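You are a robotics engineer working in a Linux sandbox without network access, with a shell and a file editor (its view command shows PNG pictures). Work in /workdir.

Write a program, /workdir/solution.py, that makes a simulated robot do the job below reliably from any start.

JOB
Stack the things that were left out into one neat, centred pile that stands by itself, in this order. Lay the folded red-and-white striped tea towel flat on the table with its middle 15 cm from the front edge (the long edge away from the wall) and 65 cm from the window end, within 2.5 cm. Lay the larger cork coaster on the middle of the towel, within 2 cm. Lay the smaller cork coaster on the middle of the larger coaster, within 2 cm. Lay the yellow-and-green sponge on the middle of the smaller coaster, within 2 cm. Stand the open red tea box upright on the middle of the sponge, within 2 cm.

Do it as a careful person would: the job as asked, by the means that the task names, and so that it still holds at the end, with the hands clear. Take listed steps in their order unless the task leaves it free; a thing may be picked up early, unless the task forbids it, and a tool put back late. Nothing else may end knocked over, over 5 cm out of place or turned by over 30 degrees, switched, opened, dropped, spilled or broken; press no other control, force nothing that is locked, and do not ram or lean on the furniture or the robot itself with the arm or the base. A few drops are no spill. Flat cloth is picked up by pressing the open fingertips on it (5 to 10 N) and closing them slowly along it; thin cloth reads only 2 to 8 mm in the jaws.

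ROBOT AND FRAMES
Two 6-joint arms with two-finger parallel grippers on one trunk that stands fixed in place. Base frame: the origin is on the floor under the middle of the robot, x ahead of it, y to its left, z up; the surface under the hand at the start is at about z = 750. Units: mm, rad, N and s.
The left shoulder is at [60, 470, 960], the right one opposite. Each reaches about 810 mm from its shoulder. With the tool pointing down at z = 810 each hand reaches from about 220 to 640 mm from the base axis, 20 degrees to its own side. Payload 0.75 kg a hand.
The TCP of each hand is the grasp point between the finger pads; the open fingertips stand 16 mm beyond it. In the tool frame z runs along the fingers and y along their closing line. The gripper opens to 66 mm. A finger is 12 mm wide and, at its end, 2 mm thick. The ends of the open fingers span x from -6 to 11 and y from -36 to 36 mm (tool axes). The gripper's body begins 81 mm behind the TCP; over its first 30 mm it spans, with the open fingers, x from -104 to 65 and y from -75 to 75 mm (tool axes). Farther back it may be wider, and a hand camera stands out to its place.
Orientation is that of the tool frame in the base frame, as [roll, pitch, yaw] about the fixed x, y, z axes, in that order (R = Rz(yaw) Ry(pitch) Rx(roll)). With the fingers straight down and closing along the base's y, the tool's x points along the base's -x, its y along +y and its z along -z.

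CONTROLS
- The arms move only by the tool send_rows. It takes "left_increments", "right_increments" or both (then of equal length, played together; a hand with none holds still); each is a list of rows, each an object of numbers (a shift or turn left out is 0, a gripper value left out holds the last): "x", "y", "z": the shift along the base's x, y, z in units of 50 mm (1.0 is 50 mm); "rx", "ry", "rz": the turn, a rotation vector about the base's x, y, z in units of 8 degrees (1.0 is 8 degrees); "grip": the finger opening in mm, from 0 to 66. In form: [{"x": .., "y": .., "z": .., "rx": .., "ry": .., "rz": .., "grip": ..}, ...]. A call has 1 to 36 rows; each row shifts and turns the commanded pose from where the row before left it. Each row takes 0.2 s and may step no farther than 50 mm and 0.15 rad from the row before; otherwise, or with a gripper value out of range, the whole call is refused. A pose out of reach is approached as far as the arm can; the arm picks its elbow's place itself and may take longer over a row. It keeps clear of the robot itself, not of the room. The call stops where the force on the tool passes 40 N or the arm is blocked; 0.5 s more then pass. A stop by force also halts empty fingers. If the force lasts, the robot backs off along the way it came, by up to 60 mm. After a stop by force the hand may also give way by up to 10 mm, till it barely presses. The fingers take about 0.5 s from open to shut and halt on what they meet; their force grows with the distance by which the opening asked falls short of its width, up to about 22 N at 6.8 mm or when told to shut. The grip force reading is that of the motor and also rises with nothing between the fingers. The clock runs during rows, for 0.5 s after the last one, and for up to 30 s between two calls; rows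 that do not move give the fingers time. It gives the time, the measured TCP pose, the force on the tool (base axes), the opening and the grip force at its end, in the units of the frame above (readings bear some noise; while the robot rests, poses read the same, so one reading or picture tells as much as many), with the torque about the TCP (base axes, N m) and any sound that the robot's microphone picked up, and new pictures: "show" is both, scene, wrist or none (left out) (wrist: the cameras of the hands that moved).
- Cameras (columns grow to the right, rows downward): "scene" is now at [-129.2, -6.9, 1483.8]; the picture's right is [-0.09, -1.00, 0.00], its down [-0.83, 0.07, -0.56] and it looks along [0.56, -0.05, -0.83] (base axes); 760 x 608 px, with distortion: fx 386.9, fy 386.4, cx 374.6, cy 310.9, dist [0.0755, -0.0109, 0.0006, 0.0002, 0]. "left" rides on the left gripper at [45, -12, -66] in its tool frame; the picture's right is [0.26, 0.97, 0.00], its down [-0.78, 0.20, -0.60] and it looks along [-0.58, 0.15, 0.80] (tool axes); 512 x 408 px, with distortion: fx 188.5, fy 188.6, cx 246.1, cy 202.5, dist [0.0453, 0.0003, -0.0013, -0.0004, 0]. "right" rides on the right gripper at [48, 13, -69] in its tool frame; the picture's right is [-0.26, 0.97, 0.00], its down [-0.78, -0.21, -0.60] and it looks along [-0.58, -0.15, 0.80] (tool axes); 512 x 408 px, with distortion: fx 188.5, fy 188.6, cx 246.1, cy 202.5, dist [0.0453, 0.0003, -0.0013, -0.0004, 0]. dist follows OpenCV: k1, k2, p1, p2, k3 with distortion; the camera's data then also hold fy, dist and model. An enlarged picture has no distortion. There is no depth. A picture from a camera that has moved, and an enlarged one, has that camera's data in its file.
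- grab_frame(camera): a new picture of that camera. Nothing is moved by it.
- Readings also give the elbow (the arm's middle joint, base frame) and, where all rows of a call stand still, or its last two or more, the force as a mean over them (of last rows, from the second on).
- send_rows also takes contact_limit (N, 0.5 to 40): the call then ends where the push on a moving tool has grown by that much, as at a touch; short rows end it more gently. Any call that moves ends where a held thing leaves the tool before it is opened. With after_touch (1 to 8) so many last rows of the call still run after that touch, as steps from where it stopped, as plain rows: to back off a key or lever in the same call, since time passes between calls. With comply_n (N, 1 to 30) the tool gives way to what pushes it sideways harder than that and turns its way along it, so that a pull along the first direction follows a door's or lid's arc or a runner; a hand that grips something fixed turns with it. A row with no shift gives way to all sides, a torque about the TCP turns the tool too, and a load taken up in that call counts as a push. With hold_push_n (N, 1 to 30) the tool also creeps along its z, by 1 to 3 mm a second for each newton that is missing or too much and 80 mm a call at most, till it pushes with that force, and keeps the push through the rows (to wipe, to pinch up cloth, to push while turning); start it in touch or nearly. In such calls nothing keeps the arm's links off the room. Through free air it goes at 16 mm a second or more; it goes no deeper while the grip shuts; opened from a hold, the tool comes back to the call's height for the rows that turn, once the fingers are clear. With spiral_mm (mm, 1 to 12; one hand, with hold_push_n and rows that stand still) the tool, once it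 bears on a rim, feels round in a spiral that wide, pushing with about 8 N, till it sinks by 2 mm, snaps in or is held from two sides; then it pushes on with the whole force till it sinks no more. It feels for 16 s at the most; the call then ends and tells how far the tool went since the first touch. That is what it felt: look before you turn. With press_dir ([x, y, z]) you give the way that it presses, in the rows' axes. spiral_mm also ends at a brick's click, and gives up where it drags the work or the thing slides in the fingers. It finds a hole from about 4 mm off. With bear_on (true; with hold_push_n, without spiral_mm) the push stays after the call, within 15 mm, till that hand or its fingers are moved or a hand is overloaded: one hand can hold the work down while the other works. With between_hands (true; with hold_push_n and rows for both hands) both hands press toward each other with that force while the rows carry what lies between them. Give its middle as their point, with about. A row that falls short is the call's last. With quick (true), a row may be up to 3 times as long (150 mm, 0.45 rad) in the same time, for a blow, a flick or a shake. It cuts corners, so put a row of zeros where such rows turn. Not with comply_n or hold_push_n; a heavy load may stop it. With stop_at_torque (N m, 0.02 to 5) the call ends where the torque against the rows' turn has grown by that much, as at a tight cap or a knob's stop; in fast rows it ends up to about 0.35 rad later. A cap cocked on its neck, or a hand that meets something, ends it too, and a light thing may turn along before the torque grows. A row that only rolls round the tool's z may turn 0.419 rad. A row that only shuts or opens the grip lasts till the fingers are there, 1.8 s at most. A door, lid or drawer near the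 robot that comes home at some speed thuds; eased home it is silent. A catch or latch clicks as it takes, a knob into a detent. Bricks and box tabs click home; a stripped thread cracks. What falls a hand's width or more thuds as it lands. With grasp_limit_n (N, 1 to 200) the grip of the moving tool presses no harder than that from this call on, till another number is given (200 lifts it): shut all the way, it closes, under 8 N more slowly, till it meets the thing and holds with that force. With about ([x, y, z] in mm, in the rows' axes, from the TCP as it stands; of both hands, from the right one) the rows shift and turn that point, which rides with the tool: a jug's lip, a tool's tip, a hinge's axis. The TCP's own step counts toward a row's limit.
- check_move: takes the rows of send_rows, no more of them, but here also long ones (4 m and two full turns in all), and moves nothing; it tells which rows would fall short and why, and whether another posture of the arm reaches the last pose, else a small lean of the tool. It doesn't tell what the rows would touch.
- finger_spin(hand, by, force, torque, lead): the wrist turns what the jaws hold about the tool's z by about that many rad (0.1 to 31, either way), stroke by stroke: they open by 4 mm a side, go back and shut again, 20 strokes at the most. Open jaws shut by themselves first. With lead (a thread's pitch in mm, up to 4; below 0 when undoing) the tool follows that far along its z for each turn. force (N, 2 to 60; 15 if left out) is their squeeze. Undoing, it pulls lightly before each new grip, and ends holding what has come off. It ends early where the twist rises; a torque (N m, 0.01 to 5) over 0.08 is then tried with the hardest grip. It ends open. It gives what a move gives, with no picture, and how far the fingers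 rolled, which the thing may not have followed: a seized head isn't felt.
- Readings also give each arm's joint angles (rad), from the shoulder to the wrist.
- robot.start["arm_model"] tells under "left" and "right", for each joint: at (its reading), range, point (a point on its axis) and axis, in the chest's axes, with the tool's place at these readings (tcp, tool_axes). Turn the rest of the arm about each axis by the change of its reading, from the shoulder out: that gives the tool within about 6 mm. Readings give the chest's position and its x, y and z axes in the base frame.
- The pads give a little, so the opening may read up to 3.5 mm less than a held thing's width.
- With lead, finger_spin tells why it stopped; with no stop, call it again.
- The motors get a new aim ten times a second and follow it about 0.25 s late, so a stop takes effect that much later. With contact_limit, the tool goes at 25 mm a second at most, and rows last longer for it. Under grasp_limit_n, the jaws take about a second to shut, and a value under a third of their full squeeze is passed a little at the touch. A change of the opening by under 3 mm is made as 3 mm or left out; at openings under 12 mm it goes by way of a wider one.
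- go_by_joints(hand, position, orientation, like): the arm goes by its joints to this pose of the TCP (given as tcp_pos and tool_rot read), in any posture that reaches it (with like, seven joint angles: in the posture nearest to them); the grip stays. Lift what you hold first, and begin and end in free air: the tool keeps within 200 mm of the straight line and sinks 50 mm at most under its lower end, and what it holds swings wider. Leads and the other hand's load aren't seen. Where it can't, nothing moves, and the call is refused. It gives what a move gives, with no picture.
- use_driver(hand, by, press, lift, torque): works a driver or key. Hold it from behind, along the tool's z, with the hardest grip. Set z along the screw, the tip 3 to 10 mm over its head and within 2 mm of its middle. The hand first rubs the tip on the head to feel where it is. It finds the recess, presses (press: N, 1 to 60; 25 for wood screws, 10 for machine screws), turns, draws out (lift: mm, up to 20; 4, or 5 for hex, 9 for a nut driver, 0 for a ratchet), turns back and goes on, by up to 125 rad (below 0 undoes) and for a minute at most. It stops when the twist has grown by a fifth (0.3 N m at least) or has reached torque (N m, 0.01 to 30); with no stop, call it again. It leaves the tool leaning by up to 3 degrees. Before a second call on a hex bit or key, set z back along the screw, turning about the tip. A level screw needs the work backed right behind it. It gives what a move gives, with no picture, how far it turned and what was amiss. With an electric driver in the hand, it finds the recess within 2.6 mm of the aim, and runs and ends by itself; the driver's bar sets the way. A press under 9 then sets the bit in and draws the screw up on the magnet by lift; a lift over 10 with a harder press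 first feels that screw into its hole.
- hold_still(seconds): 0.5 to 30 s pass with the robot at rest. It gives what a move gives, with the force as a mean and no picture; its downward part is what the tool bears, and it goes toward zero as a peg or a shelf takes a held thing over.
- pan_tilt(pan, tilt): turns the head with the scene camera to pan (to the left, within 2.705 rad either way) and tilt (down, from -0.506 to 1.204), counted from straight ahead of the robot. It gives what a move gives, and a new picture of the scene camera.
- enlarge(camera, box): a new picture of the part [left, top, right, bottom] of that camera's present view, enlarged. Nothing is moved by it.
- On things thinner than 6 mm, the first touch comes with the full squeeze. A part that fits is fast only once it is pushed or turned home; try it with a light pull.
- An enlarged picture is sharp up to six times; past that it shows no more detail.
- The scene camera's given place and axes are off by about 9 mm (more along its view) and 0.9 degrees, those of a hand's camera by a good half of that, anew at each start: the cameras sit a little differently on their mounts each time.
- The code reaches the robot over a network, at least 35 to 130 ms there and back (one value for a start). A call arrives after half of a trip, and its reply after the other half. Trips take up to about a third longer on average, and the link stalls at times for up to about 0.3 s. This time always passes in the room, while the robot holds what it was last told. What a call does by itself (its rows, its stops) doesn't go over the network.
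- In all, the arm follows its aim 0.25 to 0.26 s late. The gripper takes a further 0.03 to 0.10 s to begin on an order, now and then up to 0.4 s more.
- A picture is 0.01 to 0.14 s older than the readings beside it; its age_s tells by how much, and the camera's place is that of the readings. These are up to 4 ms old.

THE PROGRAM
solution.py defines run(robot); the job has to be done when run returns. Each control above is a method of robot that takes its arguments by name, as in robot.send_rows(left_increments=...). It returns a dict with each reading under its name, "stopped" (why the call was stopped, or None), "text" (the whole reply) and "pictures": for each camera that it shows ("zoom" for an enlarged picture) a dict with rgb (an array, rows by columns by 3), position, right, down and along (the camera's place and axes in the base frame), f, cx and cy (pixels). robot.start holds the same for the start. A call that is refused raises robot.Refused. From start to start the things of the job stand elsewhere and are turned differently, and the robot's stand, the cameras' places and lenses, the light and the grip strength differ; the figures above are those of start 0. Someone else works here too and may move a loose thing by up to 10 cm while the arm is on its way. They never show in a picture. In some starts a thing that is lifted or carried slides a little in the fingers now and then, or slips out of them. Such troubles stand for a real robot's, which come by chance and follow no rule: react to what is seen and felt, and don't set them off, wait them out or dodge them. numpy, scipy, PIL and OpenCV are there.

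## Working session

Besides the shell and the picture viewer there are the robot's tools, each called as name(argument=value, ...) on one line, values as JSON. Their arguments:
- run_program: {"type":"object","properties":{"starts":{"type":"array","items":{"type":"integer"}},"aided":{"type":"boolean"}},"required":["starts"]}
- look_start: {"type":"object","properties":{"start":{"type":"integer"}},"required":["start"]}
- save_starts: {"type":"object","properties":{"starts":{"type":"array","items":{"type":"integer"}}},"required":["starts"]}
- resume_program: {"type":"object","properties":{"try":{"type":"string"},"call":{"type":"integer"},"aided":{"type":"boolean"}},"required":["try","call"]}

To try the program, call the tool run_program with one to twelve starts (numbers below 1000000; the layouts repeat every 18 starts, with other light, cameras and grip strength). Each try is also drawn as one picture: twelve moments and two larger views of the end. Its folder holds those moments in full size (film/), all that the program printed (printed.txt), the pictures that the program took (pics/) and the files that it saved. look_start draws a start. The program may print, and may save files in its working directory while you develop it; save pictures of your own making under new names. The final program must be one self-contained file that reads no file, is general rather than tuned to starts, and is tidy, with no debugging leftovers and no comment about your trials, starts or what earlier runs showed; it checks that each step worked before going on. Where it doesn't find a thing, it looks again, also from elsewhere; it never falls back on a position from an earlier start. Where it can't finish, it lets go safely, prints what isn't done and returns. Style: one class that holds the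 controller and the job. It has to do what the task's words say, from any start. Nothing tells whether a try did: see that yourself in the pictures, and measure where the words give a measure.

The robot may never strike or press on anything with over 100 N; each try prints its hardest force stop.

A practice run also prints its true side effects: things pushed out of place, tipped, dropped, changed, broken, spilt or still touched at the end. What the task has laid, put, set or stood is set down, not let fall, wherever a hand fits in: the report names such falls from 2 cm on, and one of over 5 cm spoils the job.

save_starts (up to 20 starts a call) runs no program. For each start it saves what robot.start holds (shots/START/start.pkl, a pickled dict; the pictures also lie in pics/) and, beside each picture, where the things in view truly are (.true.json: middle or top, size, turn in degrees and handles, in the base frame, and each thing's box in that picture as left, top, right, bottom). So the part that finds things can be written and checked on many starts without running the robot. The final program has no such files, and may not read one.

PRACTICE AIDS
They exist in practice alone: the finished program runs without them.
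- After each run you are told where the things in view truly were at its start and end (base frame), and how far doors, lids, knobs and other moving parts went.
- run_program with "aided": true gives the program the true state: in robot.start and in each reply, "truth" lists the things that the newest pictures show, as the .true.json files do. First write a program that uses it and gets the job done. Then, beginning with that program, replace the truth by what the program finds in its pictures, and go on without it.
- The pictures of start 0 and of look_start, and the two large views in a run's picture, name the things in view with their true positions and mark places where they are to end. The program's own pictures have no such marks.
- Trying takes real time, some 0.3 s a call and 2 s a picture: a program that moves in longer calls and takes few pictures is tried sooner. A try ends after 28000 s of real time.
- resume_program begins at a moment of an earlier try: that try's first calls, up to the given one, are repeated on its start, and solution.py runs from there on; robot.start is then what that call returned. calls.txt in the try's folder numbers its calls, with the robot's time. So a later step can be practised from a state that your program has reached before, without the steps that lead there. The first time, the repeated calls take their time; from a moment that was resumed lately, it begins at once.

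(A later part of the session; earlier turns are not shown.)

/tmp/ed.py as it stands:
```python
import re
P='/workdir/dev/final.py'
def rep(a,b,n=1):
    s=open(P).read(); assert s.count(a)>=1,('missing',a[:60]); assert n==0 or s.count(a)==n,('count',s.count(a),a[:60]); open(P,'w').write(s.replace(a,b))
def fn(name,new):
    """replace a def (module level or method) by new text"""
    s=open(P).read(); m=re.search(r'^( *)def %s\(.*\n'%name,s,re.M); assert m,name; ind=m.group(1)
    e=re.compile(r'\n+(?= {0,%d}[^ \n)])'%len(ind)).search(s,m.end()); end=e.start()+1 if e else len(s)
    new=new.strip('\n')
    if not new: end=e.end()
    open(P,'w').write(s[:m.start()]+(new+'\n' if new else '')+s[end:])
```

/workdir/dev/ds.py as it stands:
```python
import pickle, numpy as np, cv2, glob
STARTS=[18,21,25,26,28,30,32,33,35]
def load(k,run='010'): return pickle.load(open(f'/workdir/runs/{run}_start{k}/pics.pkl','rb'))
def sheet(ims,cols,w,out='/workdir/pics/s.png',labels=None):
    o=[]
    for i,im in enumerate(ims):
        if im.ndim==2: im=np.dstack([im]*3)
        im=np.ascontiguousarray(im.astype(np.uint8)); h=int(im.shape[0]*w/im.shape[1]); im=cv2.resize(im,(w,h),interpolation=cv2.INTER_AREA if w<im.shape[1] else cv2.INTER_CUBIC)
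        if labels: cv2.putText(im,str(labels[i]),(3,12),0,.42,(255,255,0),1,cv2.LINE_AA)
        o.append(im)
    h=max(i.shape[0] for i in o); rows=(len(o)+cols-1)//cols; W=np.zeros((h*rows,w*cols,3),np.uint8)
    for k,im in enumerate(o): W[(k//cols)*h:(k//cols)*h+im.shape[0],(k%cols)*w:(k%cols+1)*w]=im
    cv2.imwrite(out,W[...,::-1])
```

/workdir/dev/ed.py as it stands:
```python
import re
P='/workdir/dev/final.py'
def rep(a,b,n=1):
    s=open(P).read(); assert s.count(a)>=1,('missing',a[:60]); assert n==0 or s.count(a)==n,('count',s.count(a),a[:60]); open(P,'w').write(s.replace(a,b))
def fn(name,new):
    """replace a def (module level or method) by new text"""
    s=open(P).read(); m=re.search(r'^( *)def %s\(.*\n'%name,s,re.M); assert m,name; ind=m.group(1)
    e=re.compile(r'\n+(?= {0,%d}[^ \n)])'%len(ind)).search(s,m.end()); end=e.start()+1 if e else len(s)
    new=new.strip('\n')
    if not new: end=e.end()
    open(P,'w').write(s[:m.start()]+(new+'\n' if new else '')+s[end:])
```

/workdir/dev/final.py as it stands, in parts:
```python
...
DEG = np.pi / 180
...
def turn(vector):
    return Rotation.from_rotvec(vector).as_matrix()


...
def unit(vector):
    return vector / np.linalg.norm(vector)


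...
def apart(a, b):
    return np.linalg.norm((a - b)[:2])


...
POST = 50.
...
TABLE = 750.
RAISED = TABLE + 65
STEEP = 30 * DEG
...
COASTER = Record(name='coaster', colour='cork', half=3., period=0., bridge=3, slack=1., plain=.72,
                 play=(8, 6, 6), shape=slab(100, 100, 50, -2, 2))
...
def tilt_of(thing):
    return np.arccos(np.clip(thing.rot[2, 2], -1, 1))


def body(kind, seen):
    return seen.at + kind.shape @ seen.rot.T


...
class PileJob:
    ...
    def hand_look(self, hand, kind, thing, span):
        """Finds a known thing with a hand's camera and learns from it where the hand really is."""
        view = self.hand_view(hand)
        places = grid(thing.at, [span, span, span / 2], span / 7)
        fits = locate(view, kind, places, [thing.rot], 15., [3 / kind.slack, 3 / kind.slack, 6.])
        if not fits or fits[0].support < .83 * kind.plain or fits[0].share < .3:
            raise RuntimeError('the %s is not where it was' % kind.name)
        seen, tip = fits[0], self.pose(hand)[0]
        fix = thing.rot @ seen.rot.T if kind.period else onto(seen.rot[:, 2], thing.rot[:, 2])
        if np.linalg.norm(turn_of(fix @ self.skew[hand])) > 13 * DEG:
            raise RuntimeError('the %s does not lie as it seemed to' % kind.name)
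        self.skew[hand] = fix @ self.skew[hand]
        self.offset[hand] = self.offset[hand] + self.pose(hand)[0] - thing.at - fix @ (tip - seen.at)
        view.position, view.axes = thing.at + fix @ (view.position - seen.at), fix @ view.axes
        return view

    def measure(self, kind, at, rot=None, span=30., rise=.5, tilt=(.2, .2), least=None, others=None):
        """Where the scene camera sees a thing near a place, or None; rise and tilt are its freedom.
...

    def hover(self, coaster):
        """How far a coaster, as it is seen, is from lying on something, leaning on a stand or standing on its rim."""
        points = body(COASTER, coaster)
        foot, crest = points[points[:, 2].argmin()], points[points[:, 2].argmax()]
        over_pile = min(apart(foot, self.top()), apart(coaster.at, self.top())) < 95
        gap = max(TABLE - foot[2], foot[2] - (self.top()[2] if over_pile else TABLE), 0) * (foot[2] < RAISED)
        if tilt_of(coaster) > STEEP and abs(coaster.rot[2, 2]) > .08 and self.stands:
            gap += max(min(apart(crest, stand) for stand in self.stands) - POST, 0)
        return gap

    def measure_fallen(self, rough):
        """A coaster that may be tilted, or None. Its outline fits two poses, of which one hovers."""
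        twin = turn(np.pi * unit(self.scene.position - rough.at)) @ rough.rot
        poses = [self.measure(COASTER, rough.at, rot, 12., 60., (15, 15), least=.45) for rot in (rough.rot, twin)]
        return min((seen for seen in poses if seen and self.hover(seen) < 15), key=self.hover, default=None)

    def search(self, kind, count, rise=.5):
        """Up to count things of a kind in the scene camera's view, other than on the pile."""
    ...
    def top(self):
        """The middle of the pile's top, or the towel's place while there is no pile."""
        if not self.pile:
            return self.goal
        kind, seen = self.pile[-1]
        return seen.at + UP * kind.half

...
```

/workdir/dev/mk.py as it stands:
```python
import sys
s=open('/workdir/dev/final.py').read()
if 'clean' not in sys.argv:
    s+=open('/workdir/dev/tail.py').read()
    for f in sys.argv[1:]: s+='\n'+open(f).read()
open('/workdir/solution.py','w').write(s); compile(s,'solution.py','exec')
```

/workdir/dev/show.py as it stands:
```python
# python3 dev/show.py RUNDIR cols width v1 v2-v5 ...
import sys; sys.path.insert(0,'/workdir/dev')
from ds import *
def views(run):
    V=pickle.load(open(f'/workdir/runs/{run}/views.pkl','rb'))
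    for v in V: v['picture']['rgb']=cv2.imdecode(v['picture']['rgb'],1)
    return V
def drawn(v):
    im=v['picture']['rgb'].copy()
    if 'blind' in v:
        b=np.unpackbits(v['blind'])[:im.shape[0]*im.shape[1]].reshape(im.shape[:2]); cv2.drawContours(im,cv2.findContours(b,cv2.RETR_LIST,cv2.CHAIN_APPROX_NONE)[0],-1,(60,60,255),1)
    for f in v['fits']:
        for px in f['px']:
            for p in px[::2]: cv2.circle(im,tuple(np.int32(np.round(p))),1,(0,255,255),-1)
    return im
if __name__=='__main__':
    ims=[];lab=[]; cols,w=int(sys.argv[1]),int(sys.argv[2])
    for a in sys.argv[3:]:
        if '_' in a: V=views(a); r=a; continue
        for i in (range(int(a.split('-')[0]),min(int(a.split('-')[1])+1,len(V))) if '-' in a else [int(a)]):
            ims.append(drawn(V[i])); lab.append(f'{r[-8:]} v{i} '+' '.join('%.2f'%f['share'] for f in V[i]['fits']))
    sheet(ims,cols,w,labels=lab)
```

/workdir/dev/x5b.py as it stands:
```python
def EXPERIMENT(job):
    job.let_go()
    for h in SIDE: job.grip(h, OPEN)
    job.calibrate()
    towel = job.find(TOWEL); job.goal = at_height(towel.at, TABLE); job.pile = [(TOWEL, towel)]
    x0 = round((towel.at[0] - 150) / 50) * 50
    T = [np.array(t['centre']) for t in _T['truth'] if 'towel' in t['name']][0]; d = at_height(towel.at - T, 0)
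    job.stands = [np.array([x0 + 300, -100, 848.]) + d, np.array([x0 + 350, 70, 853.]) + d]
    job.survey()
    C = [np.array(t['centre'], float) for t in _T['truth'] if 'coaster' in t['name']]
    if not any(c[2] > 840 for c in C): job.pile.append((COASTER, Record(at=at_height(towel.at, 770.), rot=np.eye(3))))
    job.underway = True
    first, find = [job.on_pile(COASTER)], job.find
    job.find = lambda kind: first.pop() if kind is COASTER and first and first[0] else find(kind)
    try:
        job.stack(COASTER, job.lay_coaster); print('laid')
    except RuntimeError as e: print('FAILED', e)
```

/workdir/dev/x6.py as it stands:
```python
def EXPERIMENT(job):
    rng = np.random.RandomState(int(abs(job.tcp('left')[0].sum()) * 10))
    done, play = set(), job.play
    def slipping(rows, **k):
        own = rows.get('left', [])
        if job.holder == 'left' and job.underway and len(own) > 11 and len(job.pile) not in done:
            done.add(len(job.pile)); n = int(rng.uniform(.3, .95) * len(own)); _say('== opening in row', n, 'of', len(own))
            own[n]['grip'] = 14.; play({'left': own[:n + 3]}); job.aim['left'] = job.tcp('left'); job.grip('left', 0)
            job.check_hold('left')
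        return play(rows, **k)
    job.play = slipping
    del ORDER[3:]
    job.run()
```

resume_program(try="063_start5", call=148, aided=true)

```text
start 5: the program ran to its end; ended at 352 s after 110 calls; force stops 0; side effects: none; picture: runs/064_start5/film.png
truly, at the start (base frame, mm): folded tea towel middle [350.0, 365.0, 758.0], turned -118.0 degrees; table top [630.0, 150.0, 750.0], turned -90.0 degrees; coaster middle [550.0, -100.0, 848.0], turned -90.0 degrees; coaster middle [600.0, 70.0, 853.0], turned -90.0 degrees; sponge middle [595.0, 218.0, 766.0]; tea box middle [369.0, -362.0, 789.0], turned -90.0 degrees; mug middle [560.0, -82.0, 797.0], turned 90.0 degrees; blue ice cream ball middle [613.0, -220.0, 779.0], turned -10.0 degrees; green ice cream ball middle [631.0, -188.0, 779.0], turned -50.0 degrees; milk jug middle [618.0, 70.0, 800.0], turned 0.0 degrees; blue ice cream ball middle [630.0, -208.0, 767.0], turned 110.0 degrees; small bowl middle [650.0, -220.0, 773.0], turned -90.0 degrees; green ice cream ball middle [650.0, -221.0, 767.0], turned -90.0 degrees; green ice cream ball middle [668.0, -188.0, 779.0], turned -90.0 degrees; green ice cream ball middle [649.0, -245.0, 767.0], turned -50.0 degrees; green ice cream ball middle [671.0, -208.0, 767.0], turned 30.0 degrees
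truly, at the end (base frame, mm): folded tea towel middle [409.0, 70.0, 758.0], turned -99.0 degrees; table top [630.0, 150.0, 750.0], turned -90.0 degrees; coaster middle [401.0, 76.0, 770.0], turned -42.0 degrees; coaster middle [400.0, 76.0, 776.0], turned -27.0 degrees; sponge middle [595.0, 218.0, 766.0]; tea box middle [369.0, -362.0, 789.0], turned -90.0 degrees; mug middle [570.0, 445.0, 797.0], turned 110.0 degrees; tall glass middle [590.0, 550.0, 825.0], turned -90.0 degrees; pint glass middle [570.0, 661.0, 825.0], turned -90.0 degrees; cocoa biscuit middle [605.0, -459.0, 761.0], turned -90.0 degrees; cocoa biscuit middle [605.0, -511.0, 761.0], turned -86.0 degrees; side plate middle [625.0, -485.0, 760.0], turned -90.0 degrees
laid
```

```bash
cd /workdir; grep '==\|!!\|STOP\|measure tea towel' runs/064_start5/log.txt | grep -v 'None\|point_at\|lay_coaster\|lay_fal\|let_go\|lower\|set_down' | cut -c1-165 | tail -22; cd dev; python3 mk.py x6.py; cp final.py final_v8.py
```

```text
 v8 measure tea towel exp [401. 52.6 758.5] <[402.1 65.8 758.3] yaw -8 tilt 0.1 sup 0.64 sh 0.64> TRUE [405.0, 77.0, 758.0] yaw -98.0 tilt 0
== lay_leaning_coaster <[550.1 68. 794.6] yaw 159 tilt 77.8 sup 0.98 sh 0.98>
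== pinch_coaster left <[550.1 68. 794.6] yaw 159 tilt 77.8 sup 0.98 sh 0.98> -1.7087495488822417
 v25 measure tea towel exp [402.1 65.8 758.3] <[402.2 65.8 758.2] yaw -8 tilt 0.2 sup 0.83 sh 0.63> TRUE [405.0, 77.0, 758.0] yaw -98.0 tilt 0
== lay_flat_coaster <[430.6 7. 775.8] yaw 0 tilt 0.0 sup 1.00 sh 1.00>
== clasp_coaster <[430.6 7. 775.8] yaw 0 tilt 0.0> l out [0. 1.] z [0. -37.5 -92.7] w 12 r out [0. -1.] z [37.7 37.5 -84.7] w 12
 v40 measure tea towel exp [402.1 65.8 758.3] <[406. 58.3 758.2] yaw -9 tilt 0.2 sup 0.83 sh 0.63> TRUE [409.0, 70.0, 758.0] yaw -99.0 tilt 0
```

run_program(starts=[6,12,14], aided=true)

```text
start 6: the program ran to its end; ended at 218 s after 532 calls; force stops 0; side effects: mat was dropped, not set down; coaster was let fall 10 cm into its place; picture: runs/065_start6/film.png
truly, at the start (base frame, mm): folded tea towel middle [352.0, 271.0, 758.0], turned 10.0 degrees; table top [630.0, 150.0, 750.0], turned -90.0 degrees; coaster middle [550.0, -100.0, 848.0], turned -90.0 degrees; coaster middle [600.0, 70.0, 853.0], turned -90.0 degrees; sponge middle [564.0, 308.0, 766.0]; tea box middle [308.0, -153.0, 789.0], turned -90.0 degrees; mug middle [560.0, -82.0, 797.0], turned 90.0 degrees; blue ice cream ball middle [613.0, -220.0, 779.0], turned -10.0 degrees; green ice cream ball middle [631.0, -188.0, 779.0], turned -50.0 degrees; milk jug middle [618.0, 70.0, 800.0], turned 0.0 degrees; blue ice cream ball middle [630.0, -208.0, 767.0], turned 110.0 degrees; small bowl middle [650.0, -220.0, 773.0], turned -90.0 degrees; green ice cream ball middle [668.0, -188.0, 779.0], turned -90.0 degrees; green ice cream ball middle [650.0, -220.0, 767.0], turned -90.0 degrees; green ice cream ball middle [649.0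, -245.0, 767.0], turned -50.0 degrees; green ice cream ball middle [671.0, -208.0, 767.0], turned 30.0 degrees
truly, at the end (base frame, mm): folded tea towel middle [397.0, 55.0, 758.0], turned 2.0 degrees; table top [630.0, 150.0, 750.0], turned -90.0 degrees; coaster middle [516.0, -16.0, 784.0], turned -142.0 degrees; coaster middle [600.0, 70.0, 853.0], turned -90.0 degrees; sponge middle [564.0, 308.0, 766.0]; tea box middle [308.0, -153.0, 789.0], turned -90.0 degrees; mug middle [570.0, 445.0, 797.0], turned 110.0 degrees; tall glass middle [590.0, 550.0, 825.0], turned -90.0 degrees; cocoa biscuit middle [605.0, -459.0, 761.0], turned -90.0 degrees; pint glass middle [569.0, 661.0, 825.0], turned -90.0 degrees; cocoa biscuit middle [605.0, -511.0, 761.0], turned -86.0 degrees; side plate middle [625.0, -485.0, 760.0], turned -90.0 degrees
truly, parts that move: window handle turns from 0 (shut) to 90 (open) degrees: 0 at the start, 0 to 0 on the way, 0 at the end
Looking again, as the left hand has lost its hold.
Looking again, as the coaster is not to be seen.
Looking again, as the coaster is not to be seen.
Looking again, as the coaster is not to be seen.
Looking again, as the coaster is not to be seen.
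Looking again, as the coaster is not to be seen.
Looking again, as the coaster is not to be seen.
Looking again, as the coaster is not to be seen.
Looking again, as the coaster is not to be seen.
Looking again, as the coaster is not to be seen.
Looking again, as the coaster is not to be seen.
Looking again, as the coaster is not to be seen.
Not done, as the coaster does not come to its place.
Not in its place: coaster.
Not in its place: coaster.

start 12: the program ran to its end; ended at 333 s after 254 calls; force stops 0; side effects: mat was dropped, not set down; coaster was let fall 9 cm into its place; picture: runs/065_start12/film.png
truly, at the start (base frame, mm): folded tea towel middle [353.0, 177.0, 758.0], turned -66.0 degrees; table top [580.0, 150.0, 750.0], turned -90.0 degrees; coaster middle [500.0, -100.0, 848.0], turned -90.0 degrees; coaster middle [550.0, 70.0, 853.0], turned -90.0 degrees; sponge middle [541.0, 196.0, 766.0]; tea box middle [269.0, -250.0, 789.0], turned -90.0 degrees; mug middle [510.0, -82.0, 797.0], turned 90.0 degrees; blue ice cream ball middle [563.0, -220.0, 779.0], turned -10.0 degrees; milk jug middle [568.0, 70.0, 800.0], turned 0.0 degrees; green ice cream ball middle [581.0, -188.0, 779.0], turned -50.0 degrees; blue ice cream ball middle [580.0, -208.0, 767.0], turned 110.0 degrees; green ice cream ball middle [578.0, -233.0, 767.0], turned 150.0 degrees; mug middle [520.0, 445.0, 797.0], turned 110.0 degrees; small bowl middle [600.0, -220.0, 773.0], turned -90.0 degrees; green ice cream ball middle [600.0, -220.0, 767.0], turned -90.0 degrees; green ice cream ball middle [618.0, -188.0, 779.0], turned -90.0 degrees
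truly, at the end (base frame, mm): folded tea towel middle [350.0, 39.0, 758.0], turned -81.0 degrees; table top [580.0, 150.0, 750.0], turned -90.0 degrees; coaster middle [348.0, 31.0, 770.0], turned -86.0 degrees; coaster middle [346.0, 24.0, 776.0], turned -101.0 degrees; sponge middle [541.0, 196.0, 766.0]; tea box middle [269.0, -250.0, 789.0], turned -90.0 degrees; mug middle [520.0, 445.0, 797.0], turned 110.0 degrees; tall glass middle [540.0, 550.0, 825.0], turned -90.0 degrees; paper straw middle [495.0, 680.0, 858.0], turned 145.0 degrees; paper straw middle [502.0, 686.0, 858.0], turned 134.0 degrees; cocoa biscuit middle [555.0, -459.0, 761.0], turned -90.0 degrees; paper straw middle [542.0, 682.0, 858.0], turned 48.0 degrees; pint glass middle [519.0, 661.0, 825.0], turned -90.0 degrees; cocoa biscuit middle [555.0, -511.0, 761.0], turned -86.0 degrees; side plate middle [575.0, -485.0, 760.0], turned -90.0 degrees; cocoa biscuit middle [595.0, -459.0, 761.0], turned -94.0 degrees
truly, parts that move: window handle turns from 0 (shut) to 90 (open) degrees: 0 at the start, 0 to 0 on the way, 0 at the end
Looking again, as the left hand has lost its hold.
Looking again, as the left hand has lost its hold.
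Looking again, as the coaster is not where it was.
The pile stands.

start 14: the program ran to its end; ended at 218 s after 160 calls; force stops 0; side effects: none; picture: runs/065_start14/film.png
truly, at the start (base frame, mm): folded tea towel middle [411.0, 143.0, 758.0], turned -120.0 degrees; table top [630.0, 150.0, 750.0], turned -90.0 degrees; coaster middle [550.0, -100.0, 848.0], turned -90.0 degrees; coaster middle [600.0, 70.0, 853.0], turned -90.0 degrees; sponge middle [601.0, 173.0, 766.0]; tea box middle [348.0, -162.0, 789.0], turned -90.0 degrees; mug middle [560.0, -82.0, 797.0], turned 90.0 degrees; blue ice cream ball middle [613.0, -220.0, 779.0], turned -10.0 degrees; green ice cream ball middle [631.0, -188.0, 779.0], turned -50.0 degrees; blue ice cream ball middle [630.0, -208.0, 767.0], turned 110.0 degrees; milk jug middle [618.0, 70.0, 800.0], turned 0.0 degrees; small bowl middle [650.0, -220.0, 773.0], turned -90.0 degrees; green ice cream ball middle [650.0, -221.0, 767.0], turned -90.0 degrees; green ice cream ball middle [668.0, -188.0, 779.0], turned -90.0 degrees; green ice cream ball middle [649.0, -245.0, 767.0], turned -50.0 degrees; green ice cream ball middle [671.0, -208.0, 767.0], turned 30.0 degrees
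truly, at the end (base frame, mm): folded tea towel middle [397.0, 41.0, 758.0], turned -113.0 degrees; table top [630.0, 150.0, 750.0], turned -90.0 degrees; coaster middle [395.0, 51.0, 770.0], turned -78.0 degrees; coaster middle [393.0, 48.0, 776.0], turned -73.0 degrees; sponge middle [601.0, 173.0, 766.0]; tea box middle [348.0, -162.0, 789.0], turned -90.0 degrees; mug middle [570.0, 445.0, 797.0], turned 110.0 degrees; tall glass middle [590.0, 550.0, 825.0], turned -90.0 degrees; paper straw middle [585.0, 635.0, 858.0], turned -50.0 degrees; cocoa biscuit middle [605.0, -459.0, 761.0], turned -90.0 degrees; pint glass middle [570.0, 661.0, 825.0], turned -90.0 degrees; cocoa biscuit middle [605.0, -511.0, 761.0], turned -86.0 degrees; side plate middle [625.0, -485.0, 760.0], turned -90.0 degrees; cocoa biscuit middle [645.0, -459.0, 761.0], turned -94.0 degrees
Looking again, as the left hand has lost its hold.
Looking again, as the left hand has lost its hold.
The pile stands.
```

```bash
cd /workdir; grep -A14 'lost its hold' runs/065_start6/log.txt | cut -c1-170 | head -18; grep 'lay_flat_coaster\|lay_lean' runs/065_start12/log.txt runs/065_start14/log.txt runs/063_start[145]/log.txt | cut -c1-90 | head -12
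```

```text
!! move RuntimeError('the left hand has lost its hold')
== let_go
 #42 move l [385.4 89.9 937.7] [0.5 -4.1 23.3] F [10. -11. -8.] op 0.0 17.0 [41 12 128 -22 -29 106]
 #43 swing_to l [320.2 429.1 1056.1] [0.2 -0.9 1.1] F [2. -1. -8.] op 0.0 17.5 [9 -18 106 0 91 9]
 v18 measure tea towel exp [405.8 59.1 758.5] <[405.6 59. 758.5] yaw 2 tilt 0.8 sup 0.86 sh 0.86> TRUE [397.0, 55.0, 758.0] yaw 2.0 tilt 0
 v19 measure coaster exp [405.8 59.1 770. ] None TRUE [516.0, -16.0, 784.0] yaw -142.0 tilt 140
 v21 measure coaster exp [628.7 75.4 836.6] <[610.7 73.2 850.3] yaw -3 tilt 0.0 sup 1.00 sh 1.00> TRUE [600.0, 70.0, 853.0] yaw -90.0 tilt 0
 v22 measure coaster exp [628.7 75.4 836.6] <[609. 73. 848.5] yaw 40 tilt 97.1 sup 1.00 sh 1.00> TRUE [600.0, 70.0, 853.0] yaw -90.0 tilt 0
 measure_fallen <[628.7 75.4 836.6] yaw -0 tilt 1.9 sup 1.00 sh 1.00> -> [610.7 73.2 850.3] n [-0.1 0.1 100. ] hover 0
 v23 measure coaster exp [521. -12.6 787.6] <[526.5 -14. 781. ] yaw 7 tilt 44.6 sup 0.91 sh 0.91> TRUE [516.0, -16.0, 784.0] yaw -142.0 tilt 140
 v24 measure coaster exp [521. -12.6 787.6] <[526.9 -13.2 780.7] yaw 180 tilt 42.0 sup 0.92 sh 0.92> TRUE [516.0, -16.0, 784.0] yaw -142.0 tilt 140
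 measure_fallen <[521. -12.6 787.6] yaw -0 tilt 59.1 sup 0.99 sh 0.99> -> None
 v25 measure coaster exp [581.4 -445.3 813.7] None TRUE [516.0, -16.0, 784.0] yaw -142.0 tilt 140
 v26 measure coaster exp [581.4 -445.3 813.7] None TRUE [516.0, -16.0, 784.0] yaw -142.0 tilt 140
 measure_fallen <[581.4 -445.3 813.7] yaw 1 tilt 12.2 sup 0.88 sh 0.88> -> None
runs/065_start12/log.txt:== lay_flat_coaster <[313. 74.7 769.5] yaw -2 tilt 0.1 sup 0.99 s
runs/065_start12/log.txt:== lay_flat_coaster <[406.5 91.4 764.6] yaw 170 tilt 18.4 sup 1.0
runs/065_start12/log.txt:== lay_flat_coaster <[427.5 180. 748.4] yaw 172 tilt 0.9 sup 0.99
runs/065_start12/log.txt:== lay_flat_coaster <[303.9 20.4 774.9] yaw -0 tilt 0.0 sup 1.00 
runs/065_start14/log.txt:== lay_flat_coaster <[434.3 13.9 769.6] yaw 0 tilt 0.0 sup 0.98 s
runs/065_start14/log.txt:== lay_flat_coaster <[440.8 102.1 766.5] yaw 173 tilt 17.6 sup 1.
runs/063_start1/log.txt:== lay_flat_coaster <[409. 50.6 769.8] yaw -3 tilt 0.1 sup 0.99 sh
runs/063_start1/log.txt:== lay_flat_coaster <[461.4 103.8 767.9] yaw -157 tilt 9.4 sup 0.9
runs/063_start4/log.txt:== lay_flat_coaster <[410. 48. 769.5] yaw -0 tilt 0.1 sup 0.98 sh 
runs/063_start4/log.txt:== lay_flat_coaster <[432.3 144.6 759.2] yaw 179 tilt 13.9 sup 0.9
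runs/063_start5/log.txt:== lay_flat_coaster <[429.1 18. 769.4] yaw 2 tilt 0.1 sup 0.99 sh 
runs/063_start5/log.txt:== lay_flat_coaster <[394.4 37.1 768.9] yaw -4 tilt 0.1 sup 0.98 s
```

```bash
cd /workdir; python3 dev/show.py 2 480 065_start6 23 24
```

```text
(no output)
```

View /workdir/pics/s.png

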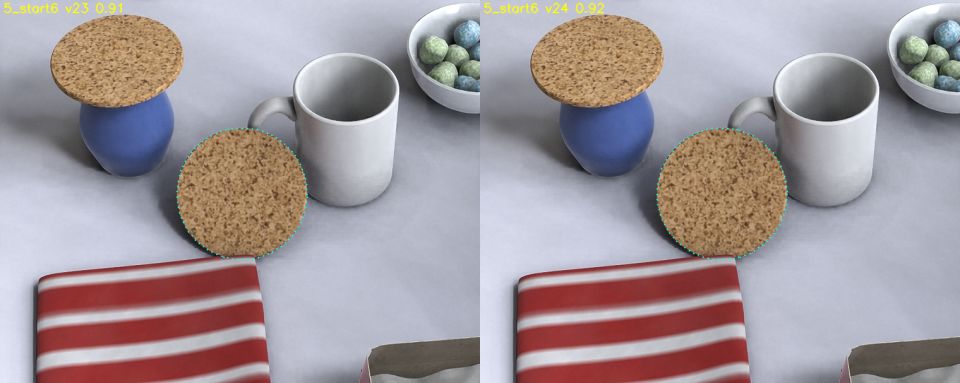

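```bash
cd /workdir/dev; cat > /tmp/e.py <<'E'
from ed import *
fn('hover', '''    def hover(self, coaster):
        """How far the lowest point of a coaster, as it is seen, is from what it could rest on."""
        foot = min(body(COASTER, coaster), key=lambda point: point[2])
        over_pile = min(apart(foot, self.top()), apart(coaster.at, self.top())) < 95
        return max(TABLE - foot[2], foot[2] - (self.top()[2] if over_pile else TABLE), 0) * (foot[2] < RAISED)

    def overhang(self, coaster):
        """How far a steep coaster's highest point is from a stand that it could lean on."""
        crest = max(body(COASTER, coaster), key=lambda point: point[2])
        gap = min((apart(crest, stand) - POST for stand in self.stands), default=0)
        return max(gap, 0) * (tilt_of(coaster) > STEEP)
''')
fn('measure_fallen', '''    def measure_fallen(self, rough):
        """A coaster that may be tilted, or None. Its outline fits two poses, of which one would hover or topple."""
        twin = turn(np.pi * unit(self.scene.position - rough.at)) @ rough.rot
        poses = [self.measure(COASTER, rough.at, rot, 12., 60., (15, 15), least=.45) for rot in (rough.rot, twin)]
        return min((seen for seen in poses if seen and self.hover(seen) < 15),
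                   key=lambda seen: self.hover(seen) + self.overhang(seen), default=None)
''')
rep("> 13 * DEG:\n            raise RuntimeError('the %s does not lie", "> 18 * DEG:\n            raise RuntimeError('the %s does not lie")
E
PYTHONPATH=. python3 /tmp/e.py; python3 mk.py x5b.py
```

```text
(no output)
```

resume_program(try="065_start6", call=43, aided=true)

```text
start 6: the program ran to its end; ended at 128 s after 53 calls; force stops 0; side effects: none; picture: runs/066_start6/film.png
truly, at the start (base frame, mm): folded tea towel middle [352.0, 271.0, 758.0], turned 10.0 degrees; table top [630.0, 150.0, 750.0], turned -90.0 degrees; coaster middle [550.0, -100.0, 848.0], turned -90.0 degrees; coaster middle [600.0, 70.0, 853.0], turned -90.0 degrees; sponge middle [564.0, 308.0, 766.0]; tea box middle [308.0, -153.0, 789.0], turned -90.0 degrees; mug middle [560.0, -82.0, 797.0], turned 90.0 degrees; blue ice cream ball middle [613.0, -220.0, 779.0], turned -10.0 degrees; green ice cream ball middle [631.0, -188.0, 779.0], turned -50.0 degrees; milk jug middle [618.0, 70.0, 800.0], turned 0.0 degrees; blue ice cream ball middle [630.0, -208.0, 767.0], turned 110.0 degrees; small bowl middle [650.0, -220.0, 773.0], turned -90.0 degrees; green ice cream ball middle [668.0, -188.0, 779.0], turned -90.0 degrees; green ice cream ball middle [650.0, -220.0, 767.0], turned -90.0 degrees; green ice cream ball middle [649.0, -245.0, 767.0], turned -50.0 degrees; green ice cream ball middle [671.0, -208.0, 767.0], turned 30.0 degrees
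truly, at the end (base frame, mm): folded tea towel middle [399.0, 51.0, 758.0], turned 2.0 degrees; table top [630.0, 150.0, 750.0], turned -90.0 degrees; coaster middle [392.0, 58.0, 770.0], turned -81.0 degrees; coaster middle [600.0, 70.0, 853.0], turned -90.0 degrees; sponge middle [564.0, 308.0, 766.0]; tea box middle [308.0, -153.0, 789.0], turned -90.0 degrees; mug middle [570.0, 445.0, 797.0], turned 110.0 degrees; tall glass middle [590.0, 550.0, 825.0], turned -90.0 degrees; pint glass middle [569.0, 661.0, 825.0], turned -90.0 degrees; cocoa biscuit middle [605.0, -459.0, 761.0], turned -90.0 degrees; cocoa biscuit middle [605.0, -511.0, 761.0], turned -86.0 degrees
truly, parts that move: window handle turns from 0 (shut) to 90 (open) degrees: 0 at the start, 0 to 0 on the way, 0 at the end
laid
```

```bash
cd /workdir/dev; cp final.py final_v8.py; awk 'length>120' final.py; python3 - <<'E'
import ast,re
s=open('final.py').read(); t=ast.parse(s)
names=[n.name for n in ast.walk(t) if isinstance(n,ast.FunctionDef)]+[x.id for n in t.body if isinstance(n,ast.Assign) for y in n.targets for x in ast.walk(y) if isinstance(x,ast.Name)]
print([n for n in names if len(re.findall(r'\b'+n+r'\b',s))<2])
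for f in ast.walk(t):
    if isinstance(f,ast.FunctionDef):
        st={n.id for n in ast.walk(f) if isinstance(n,ast.Name) and isinstance(n.ctx,ast.Store)}|{a.arg for a in f.args.args}
        ld={n.id for n in ast.walk(f) if isinstance(n,ast.Name) and isinstance(n.ctx,ast.Load)}
        u=st-ld-{'_','self'}
        if u: print(f.name,u)
E
sed -n '/^TABLE = /,/^TRIES/p' final.py; sed -n '/def lay_flat_coaster/,/-- sponge/p' final.py; sed -n '/def stack/,$p' final.py; wc -l final.py
```

```text
['__init__']
TABLE = 750.
RAISED = TABLE + 65
STEEP = 30 * DEG
FROM_FRONT, FROM_WINDOW = 150., 650.
CENTRED, BORNE = 12., 40.
TRIES = 12
    def lay_flat_coaster(self, coaster, posts):
        """Lifts a coaster that has no free rim between both hands, levels it and lays it on the pile.

        If it is centred on the other one already, that comes along, and both go to the towel's middle.
        """
        freedom = 4., (8, 8)
        if apart(coaster.at, self.top()) < BORNE:
            coaster, freedom = Record(at=at_height(coaster.at, self.top()[2] + COASTER.half), rot=np.eye(3)), ()
        coaster = self.measure(COASTER, coaster.at, coaster.rot, 12., *freedom, least=.2) or coaster
        clasp = self.best_clasp(coaster, posts)
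        if not clasp:
            return self.make_room(coaster, posts)
        self.clasp_coaster(coaster, clasp)
        place = self.top() if apart(coaster.at, self.top()) > CENTRED else at_height(self.pile[0][1].at, self.top()[2])
        rise, lift = (coaster.at - self.between_hands())[2], max((place - coaster.at)[2], 0) + 22
        self.move_both({hand: UP * (lift - 50 * onto(UP, coaster.rot[:, 2])[2] @ lean.outward)
                        for hand, lean in clasp.items()}, 6.)
        for gap in (21, 8):
            if self.clasp_lag(clasp) < 4.5:
                raise RuntimeError('the coaster has not come along')
            self.move_both(dict.fromkeys(SIDE, place + (gap - rise) * UP - self.between_hands()), 6.)
        self.move_both({hand: 22 * lean.outward for hand, lean in clasp.items()}, 4.)
        self.underway = False

    def lay_fallen_coaster(self, coaster):
        """Lays a coaster from where it lies, after a look at the pile's coaster, which its fall may have shifted."""
        box = self.find(BOX)
        posts = self.stands + [box.at + k * lengthwise(box) + BOX.half * UP for k in (-40, 0, 40)]
        posts += [sponge.at + SPONGE.half * UP for sponge in self.search(SPONGE, 1)]
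        if apart(coaster.at, self.top()) > BORNE:
            self.underway = True
            for kind, lower in self.pile[1:]:
                seen = self.measure(kind, lower.at, span=44., least=.35, others=[(kind, coaster)])
                self.pile[1] = kind, seen or lower
        (self.lay_leaning_coaster if tilt_of(coaster) > STEEP else self.lay_flat_coaster)(coaster, posts)

    # ------------------------------------------------------------ sponge
    def stack(self, kind, lay):
        """Lays a thing on the pile, and anew until it is seen to lie centred there.

        A low pile that has been shifted is drawn back by its towel.
        """
        seen = astray = None
        for _ in range(TRIES):
            try:
                if astray:
                    self.slide_towel(self.pile[0][1], self.goal)
                else:
                    lay(seen or self.find(kind))
            except RuntimeError as trouble:
                print('Looking again, as %s.' % trouble)
            self.let_go()
            astray = (kind is COASTER or kind is SPONGE) and self.follow_towel() > CENTRED + 5 and not self.underway
            seen = self.goal is not None and self.on_pile(kind)
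            unsettled = kind is COASTER and (self.underway or apart(self.top(), self.pile[0][1].at) > CENTRED + 5)
            if seen and apart(seen.at, self.top()) < CENTRED and not unsettled and not astray:
                self.pile.append((kind, seen))
                return
        raise RuntimeError('the %s does not come to its place' % kind.name)

    def run(self):
        ways = [self.lay_towel, self.lay_coaster, self.lay_coaster, self.lay_sponge, self.lay_box]
        try:
            self.calibrate()
            for kind, lay in zip(ORDER, ways):
                self.stack(kind, lay)
            if self.follow_towel() > CENTRED + 10:
                raise RuntimeError('the pile has shifted from its place')
            print('The pile stands.')
        except RuntimeError as trouble:
            with suppress(RuntimeError):
                self.let_go()
            print('Not done, as %s.' % trouble)
            for kind in ORDER[len(self.pile):]:
                print('Not in its place: %s.' % kind.name)


def run(robot):
    PileJob(robot).run()
1242 final.py
```

```bash
cd /workdir; python3 - <<'E'
import json,glob,collections
c=collections.Counter()
for f in glob.glob('shots/*/pics/*scene.true.json'):
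    d=json.load(open(f)); d=d if isinstance(d,list) else d.get('things',d)
    for t in d:
        if 'coaster' in t['name']: c[(t['name'],tuple(t['size']),t['centre'][1],t['centre'][2])]+=1
print(c)
E
cd dev; python3 mk.py clean; cmp final.py ../solution.py && echo same
```

```text
Counter({('coaster', (100.0, 100.0, 6.0), -100.0, 848.0): 18, ('coaster', (100.0, 100.0, 6.0), 70.0, 853.0): 18})
same
```

View /workdir/start0/pics/000_scene.png

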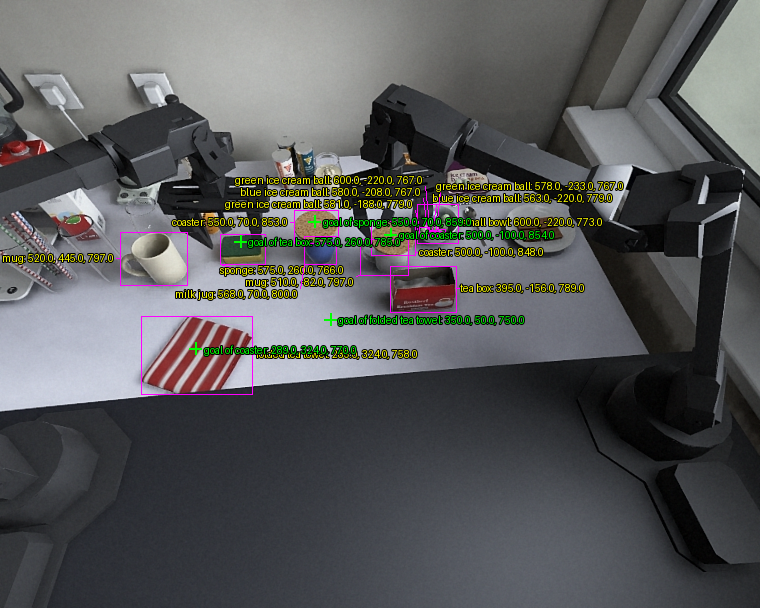

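```bash
cd /workdir/dev; cat res.py
```

```text
# python3 dev/res.py RUNPREFIX : troubles per run
import sys,glob,pickle,numpy as np,re
for d in sorted(sum((glob.glob(f'/workdir/runs/{a}*') for a in sys.argv[1:]),[])):
    L=open(d+'/log.txt').read().split('\n')
    print(d.split('/')[-1], [(i,l[:80]) for i,l in enumerate(L) if l.startswith(('!!',' STOP',' SOUND'))], L[-2])
```

run_program(starts=[95,96,97,98,101,102])

```text
start 95: the program ran to its end; ended at 232 s after 152 calls; force stops 0; side effects: none; picture: runs/067_start95/film.png
truly, at the start (base frame, mm): folded tea towel middle [350.0, 365.0, 758.0], turned -118.0 degrees; table top [630.0, 150.0, 750.0], turned -90.0 degrees; coaster middle [550.0, -100.0, 848.0], turned -90.0 degrees; coaster middle [600.0, 70.0, 853.0], turned -90.0 degrees; sponge middle [595.0, 218.0, 766.0]; tea box middle [369.0, -362.0, 789.0], turned -90.0 degrees; mug middle [560.0, -82.0, 797.0], turned 90.0 degrees; blue ice cream ball middle [613.0, -220.0, 779.0], turned -10.0 degrees; green ice cream ball middle [631.0, -188.0, 779.0], turned -50.0 degrees; milk jug middle [618.0, 70.0, 800.0], turned 0.0 degrees; blue ice cream ball middle [630.0, -208.0, 767.0], turned 110.0 degrees; green ice cream ball middle [628.0, -233.0, 767.0], turned 150.0 degrees; small bowl middle [650.0, -220.0, 773.0], turned -90.0 degrees; green ice cream ball middle [650.0, -221.0, 767.0], turned -90.0 degrees; green ice cream ball middle [668.0, -188.0, 779.0], turned -90.0 degrees; green ice cream ball middle [649.0, -245.0, 767.0], turned -50.0 degrees
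truly, at the end (base frame, mm): folded tea towel middle [400.0, 50.0, 758.0], turned -97.0 degrees; table top [630.0, 150.0, 750.0], turned -90.0 degrees; coaster middle [397.0, 50.0, 769.0], turned -77.0 degrees; coaster middle [396.0, 45.0, 775.0], turned -91.0 degrees; sponge middle [400.0, 46.0, 794.0]; tea box middle [401.0, 45.0, 849.0], turned -87.0 degrees; mug middle [570.0, 445.0, 797.0], turned 110.0 degrees; tall glass middle [590.0, 550.0, 825.0], turned -90.0 degrees; paper straw middle [545.0, 680.0, 858.0], turned 145.0 degrees; cocoa biscuit middle [605.0, -459.0, 761.0], turned -90.0 degrees; pint glass middle [570.0, 661.0, 825.0], turned -90.0 degrees; cocoa biscuit middle [605.0, -511.0, 761.0], turned -86.0 degrees; paper straw middle [592.0, 682.0, 858.0], turned 48.0 degrees; side plate middle [625.0, -485.0, 760.0], turned -90.0 degrees; cocoa biscuit middle [645.0, -459.0, 761.0], turned -94.0 degrees
truly, parts that move: syrup pump slides from 0 (shut) to 13 (open) mm: -0 at the start, -0 to -0 on the way, -0 at the end
Looking again, as the tea towel is not where it was.
The pile stands.

start 96: the program ran to its end; ended at 217 s after 147 calls; force stops 0; side effects: none; picture: runs/067_start96/film.png
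truly, at the start (base frame, mm): folded tea towel middle [352.0, 271.0, 758.0], turned 10.0 degrees; table top [630.0, 150.0, 750.0], turned -90.0 degrees; coaster middle [550.0, -100.0, 848.0], turned -90.0 degrees; coaster middle [600.0, 70.0, 853.0], turned -90.0 degrees; sponge middle [564.0, 308.0, 766.0]; tea box middle [308.0, -153.0, 789.0], turned -90.0 degrees; mug middle [560.0, -82.0, 797.0], turned 90.0 degrees; blue ice cream ball middle [613.0, -220.0, 779.0], turned -10.0 degrees; green ice cream ball middle [631.0, -188.0, 779.0], turned -50.0 degrees; blue ice cream ball middle [630.0, -208.0, 767.0], turned 110.0 degrees; milk jug middle [618.0, 70.0, 800.0], turned 0.0 degrees; green ice cream ball middle [628.0, -233.0, 767.0], turned 150.0 degrees; small bowl middle [650.0, -220.0, 773.0], turned -90.0 degrees; green ice cream ball middle [668.0, -188.0, 779.0], turned -90.0 degrees; green ice cream ball middle [650.0, -221.0, 767.0], turned -90.0 degrees; green ice cream ball middle [649.0, -245.0, 767.0], turned -50.0 degrees
truly, at the end (base frame, mm): folded tea towel middle [399.0, 51.0, 758.0], turned 3.0 degrees; table top [630.0, 150.0, 750.0], turned -90.0 degrees; coaster middle [396.0, 56.0, 769.0], turned -77.0 degrees; coaster middle [400.0, 57.0, 775.0], turned -87.0 degrees; sponge middle [404.0, 53.0, 794.0]; tea box middle [410.0, 57.0, 849.0], turned -97.0 degrees; mug middle [570.0, 445.0, 797.0], turned 110.0 degrees; tall glass middle [590.0, 550.0, 825.0], turned -90.0 degrees; paper straw middle [545.0, 680.0, 858.0], turned 145.0 degrees; cocoa biscuit middle [605.0, -459.0, 761.0], turned -90.0 degrees; pint glass middle [570.0, 661.0, 825.0], turned -90.0 degrees; cocoa biscuit middle [605.0, -511.0, 761.0], turned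 -86.0 degrees; paper straw middle [592.0, 682.0, 858.0], turned 48.0 degrees; side plate middle [625.0, -485.0, 760.0], turned -90.0 degrees; cocoa biscuit middle [645.0, -459.0, 761.0], turned -94.0 degrees
truly, parts that move: window handle turns from 0 (shut) to 90 (open) degrees: 0 at the start, 0 to 0 on the way, 0 at the end; syrup pump slides from 0 (shut) to 13 (open) mm: -0 at the start, -0 to -0 on the way, -0 at the end
The pile stands.

start 97: the program ran to its end; ended at 207 s after 137 calls; force stops 0; side effects: none; picture: runs/067_start97/film.png
truly, at the start (base frame, mm): folded tea towel middle [370.0, 250.0, 758.0], turned -90.0 degrees; table top [630.0, 150.0, 750.0], turned -90.0 degrees; coaster middle [550.0, -100.0, 848.0], turned -90.0 degrees; coaster middle [600.0, 70.0, 853.0], turned -90.0 degrees; sponge middle [593.0, 177.0, 766.0]; tea box middle [421.0, -113.0, 789.0], turned -90.0 degrees; mug middle [560.0, -82.0, 797.0], turned 90.0 degrees; blue ice cream ball middle [613.0, -220.0, 779.0], turned -10.0 degrees; green ice cream ball middle [631.0, -188.0, 779.0], turned -50.0 degrees; milk jug middle [618.0, 70.0, 800.0], turned 0.0 degrees; blue ice cream ball middle [630.0, -208.0, 767.0], turned 110.0 degrees; small bowl middle [650.0, -220.0, 773.0], turned -90.0 degrees; green ice cream ball middle [668.0, -188.0, 779.0], turned -90.0 degrees; green ice cream ball middle [650.0, -220.0, 767.0], turned -90.0 degrees; green ice cream ball middle [649.0, -245.0, 767.0], turned -50.0 degrees; green ice cream ball middle [671.0, -208.0, 767.0], turned 30.0 degrees
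truly, at the end (base frame, mm): folded tea towel middle [401.0, 55.0, 758.0], turned -90.0 degrees; table top [630.0, 150.0, 750.0], turned -90.0 degrees; coaster middle [398.0, 57.0, 769.0], turned -77.0 degrees; coaster middle [402.0, 56.0, 775.0], turned -91.0 degrees; sponge middle [403.0, 57.0, 794.0]; tea box middle [406.0, 55.0, 849.0], turned -87.0 degrees; window handle middle [246.0, -699.0, 1287.0], turned to 0.0 degrees (shut 0.0, open 90.0); mug middle [570.0, 445.0, 797.0], turned 110.0 degrees; tall glass middle [590.0, 550.0, 825.0], turned -90.0 degrees; cocoa biscuit middle [605.0, -459.0, 761.0], turned -90.0 degrees; cocoa biscuit middle [605.0, -511.0, 761.0], turned -86.0 degrees; pint glass middle [569.0, 661.0, 825.0], turned -90.0 degrees; paper straw middle [598.0, 671.0, 858.0], turned 15.0 degrees; paper straw middle [592.0, 682.0, 858.0], turned 48.0 degrees; side plate middle [625.0, -485.0, 760.0], turned -90.0 degrees; cocoa biscuit middle [645.0, -459.0, 761.0], turned -94.0 degrees
truly, parts that move: window handle turns from 0 (shut) to 90 (open) degrees: 0 at the start, 0 to 0 on the way, 0 at the end
The pile stands.

start 98: the program ran to its end; ended at 211 s after 143 calls; force stops 0; side effects: none; picture: runs/067_start98/film.png
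truly, at the start (base frame, mm): folded tea towel middle [312.0, 232.0, 758.0], turned -93.0 degrees; table top [630.0, 150.0, 750.0], turned -90.0 degrees; coaster middle [550.0, -100.0, 848.0], turned -90.0 degrees; coaster middle [600.0, 70.0, 853.0], turned -90.0 degrees; sponge middle [468.0, 344.0, 766.0]; tea box middle [299.0, -278.0, 789.0], turned -90.0 degrees; mug middle [560.0, -82.0, 797.0], turned 90.0 degrees; milk jug middle [618.0, 70.0, 800.0], turned 0.0 degrees
truly, at the end (base frame, mm): folded tea towel middle [400.0, 54.0, 758.0], turned -92.0 degrees; table top [630.0, 150.0, 750.0], turned -90.0 degrees; coaster middle [397.0, 55.0, 769.0], turned -77.0 degrees; coaster middle [401.0, 54.0, 775.0], turned -90.0 degrees; sponge middle [408.0, 50.0, 794.0]; tea box middle [405.0, 49.0, 849.0], turned -93.0 degrees; mug middle [570.0, 445.0, 797.0], turned 110.0 degrees; paper straw middle [573.0, 631.0, 858.0], turned -84.0 degrees; tall glass middle [590.0, 550.0, 825.0], turned -90.0 degrees; paper straw middle [585.0, 635.0, 858.0], turned -50.0 degrees; paper straw middle [593.0, 641.0, 858.0], turned -37.0 degrees; cocoa biscuit middle [605.0, -459.0, 761.0], turned -90.0 degrees; paper straw middle [598.0, 671.0, 858.0], turned 15.0 degrees; pint glass middle [570.0, 661.0, 825.0], turned -90.0 degrees; cocoa biscuit middle [605.0, -511.0, 761.0], turned -86.0 degrees; paper straw middle [592.0, 682.0, 858.0], turned 48.0 degrees
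truly, parts that move: window handle turns from 0 (shut) to 90 (open) degrees: 0 at the start, 0 to 0 on the way, 0 at the end
The pile stands.

start 101: the program ran to its end; ended at 307 s after 224 calls; force stops 0; side effects: none; picture: runs/067_start101/film.png
truly, at the start (base frame, mm): folded tea towel middle [283.0, 327.0, 758.0], turned 88.0 degrees; table top [580.0, 150.0, 750.0], turned -90.0 degrees; coaster middle [500.0, -100.0, 848.0], turned -90.0 degrees; coaster middle [550.0, 70.0, 853.0], turned -90.0 degrees; sponge middle [599.0, 202.0, 766.0]; tea box middle [312.0, -275.0, 789.0], turned -90.0 degrees; mug middle [510.0, -82.0, 797.0], turned 90.0 degrees; blue ice cream ball middle [563.0, -220.0, 779.0], turned -10.0 degrees; green ice cream ball middle [581.0, -188.0, 779.0], turned -50.0 degrees; blue ice cream ball middle [580.0, -208.0, 767.0], turned 110.0 degrees; green ice cream ball middle [578.0, -233.0, 767.0], turned 150.0 degrees; milk jug middle [568.0, 70.0, 800.0], turned 0.0 degrees; small bowl middle [600.0, -220.0, 773.0], turned -90.0 degrees; green ice cream ball middle [618.0, -188.0, 779.0], turned -90.0 degrees; green ice cream ball middle [600.0, -220.0, 767.0], turned -90.0 degrees; green ice cream ball middle [599.0, -245.0, 767.0], turned -50.0 degrees
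truly, at the end (base frame, mm): folded tea towel middle [355.0, 58.0, 758.0], turned 85.0 degrees; table top [580.0, 150.0, 750.0], turned -90.0 degrees; coaster middle [355.0, 68.0, 770.0], turned -77.0 degrees; coaster middle [293.0, -2.0, 771.0], turned -117.0 degrees; sponge middle [374.0, 59.0, 789.0]; tea box middle [370.0, 59.0, 843.0], turned -89.0 degrees; mug middle [520.0, 445.0, 797.0], turned 110.0 degrees; paper straw middle [523.0, 631.0, 858.0], turned -84.0 degrees; tall glass middle [540.0, 550.0, 825.0], turned -90.0 degrees; paper straw middle [535.0, 635.0, 858.0], turned -50.0 degrees; cocoa biscuit middle [555.0, -459.0, 761.0], turned -90.0 degrees; paper straw middle [550.0, 657.0, 858.0], turned -14.0 degrees; cocoa biscuit middle [555.0, -511.0, 761.0], turned -86.0 degrees; paper straw middle [548.0, 671.0, 858.0], turned 15.0 degrees; paper straw middle [542.0, 682.0, 858.0], turned 48.0 degrees; pint glass middle [520.0, 661.0, 825.0], turned -90.0 degrees
truly, parts that move: syrup pump slides from 0 (shut) to 13 (open) mm: -0 at the start, -0 to -0 on the way, -0 at the end; window handle turns from 0 (shut) to 90 (open) degrees: 0 at the start, 0 to 0 on the way, 0 at the end
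Looking again, as the tea towel is not where it was.
The pile stands.

start 102: the program ran to its end; ended at 262 s after 184 calls; force stops 0; side effects: none; picture: runs/067_start102/film.png
truly, at the start (base frame, mm): folded tea towel middle [353.0, 177.0, 758.0], turned -66.0 degrees; table top [580.0, 150.0, 750.0], turned -90.0 degrees; coaster middle [500.0, -100.0, 848.0], turned -90.0 degrees; coaster middle [550.0, 70.0, 853.0], turned -90.0 degrees; sponge middle [541.0, 196.0, 766.0]; tea box middle [269.0, -250.0, 789.0], turned -90.0 degrees; mug middle [510.0, -82.0, 797.0], turned 90.0 degrees; blue ice cream ball middle [563.0, -220.0, 779.0], turned -10.0 degrees; green ice cream ball middle [581.0, -188.0, 779.0], turned -50.0 degrees; milk jug middle [568.0, 70.0, 800.0], turned 0.0 degrees; blue ice cream ball middle [580.0, -208.0, 767.0], turned 110.0 degrees; green ice cream ball middle [578.0, -233.0, 767.0], turned 150.0 degrees; green ice cream ball middle [600.0, -195.0, 767.0], turned 70.0 degrees; green ice cream ball middle [618.0, -188.0, 779.0], turned -90.0 degrees; small bowl middle [600.0, -220.0, 773.0], turned -90.0 degrees; green ice cream ball middle [600.0, -220.0, 767.0], turned -90.0 degrees
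truly, at the end (base frame, mm): folded tea towel middle [348.0, 49.0, 758.0], turned -75.0 degrees; table top [580.0, 150.0, 750.0], turned -90.0 degrees; coaster middle [337.0, 53.0, 775.0], turned -82.0 degrees; sponge middle [334.0, 52.0, 794.0]; tea box middle [337.0, 51.0, 849.0], turned -85.0 degrees; mug middle [520.0, 445.0, 797.0], turned 110.0 degrees; paper straw middle [523.0, 631.0, 858.0], turned -84.0 degrees; tall glass middle [540.0, 550.0, 825.0], turned -90.0 degrees; paper straw middle [535.0, 635.0, 858.0], turned -50.0 degrees; paper straw middle [550.0, 657.0, 858.0], turned -14.0 degrees; cocoa biscuit middle [555.0, -459.0, 761.0], turned -90.0 degrees; cocoa biscuit middle [555.0, -511.0, 761.0], turned -86.0 degrees; paper straw middle [548.0, 671.0, 858.0], turned 15.0 degrees; paper straw middle [542.0, 682.0, 858.0], turned 48.0 degrees; pint glass middle [520.0, 661.0, 825.0], turned -90.0 degrees; side plate middle [575.0, -485.0, 760.0], turned -90.0 degrees
Looking again, as the left hand has lost its hold.
The pile stands.
```

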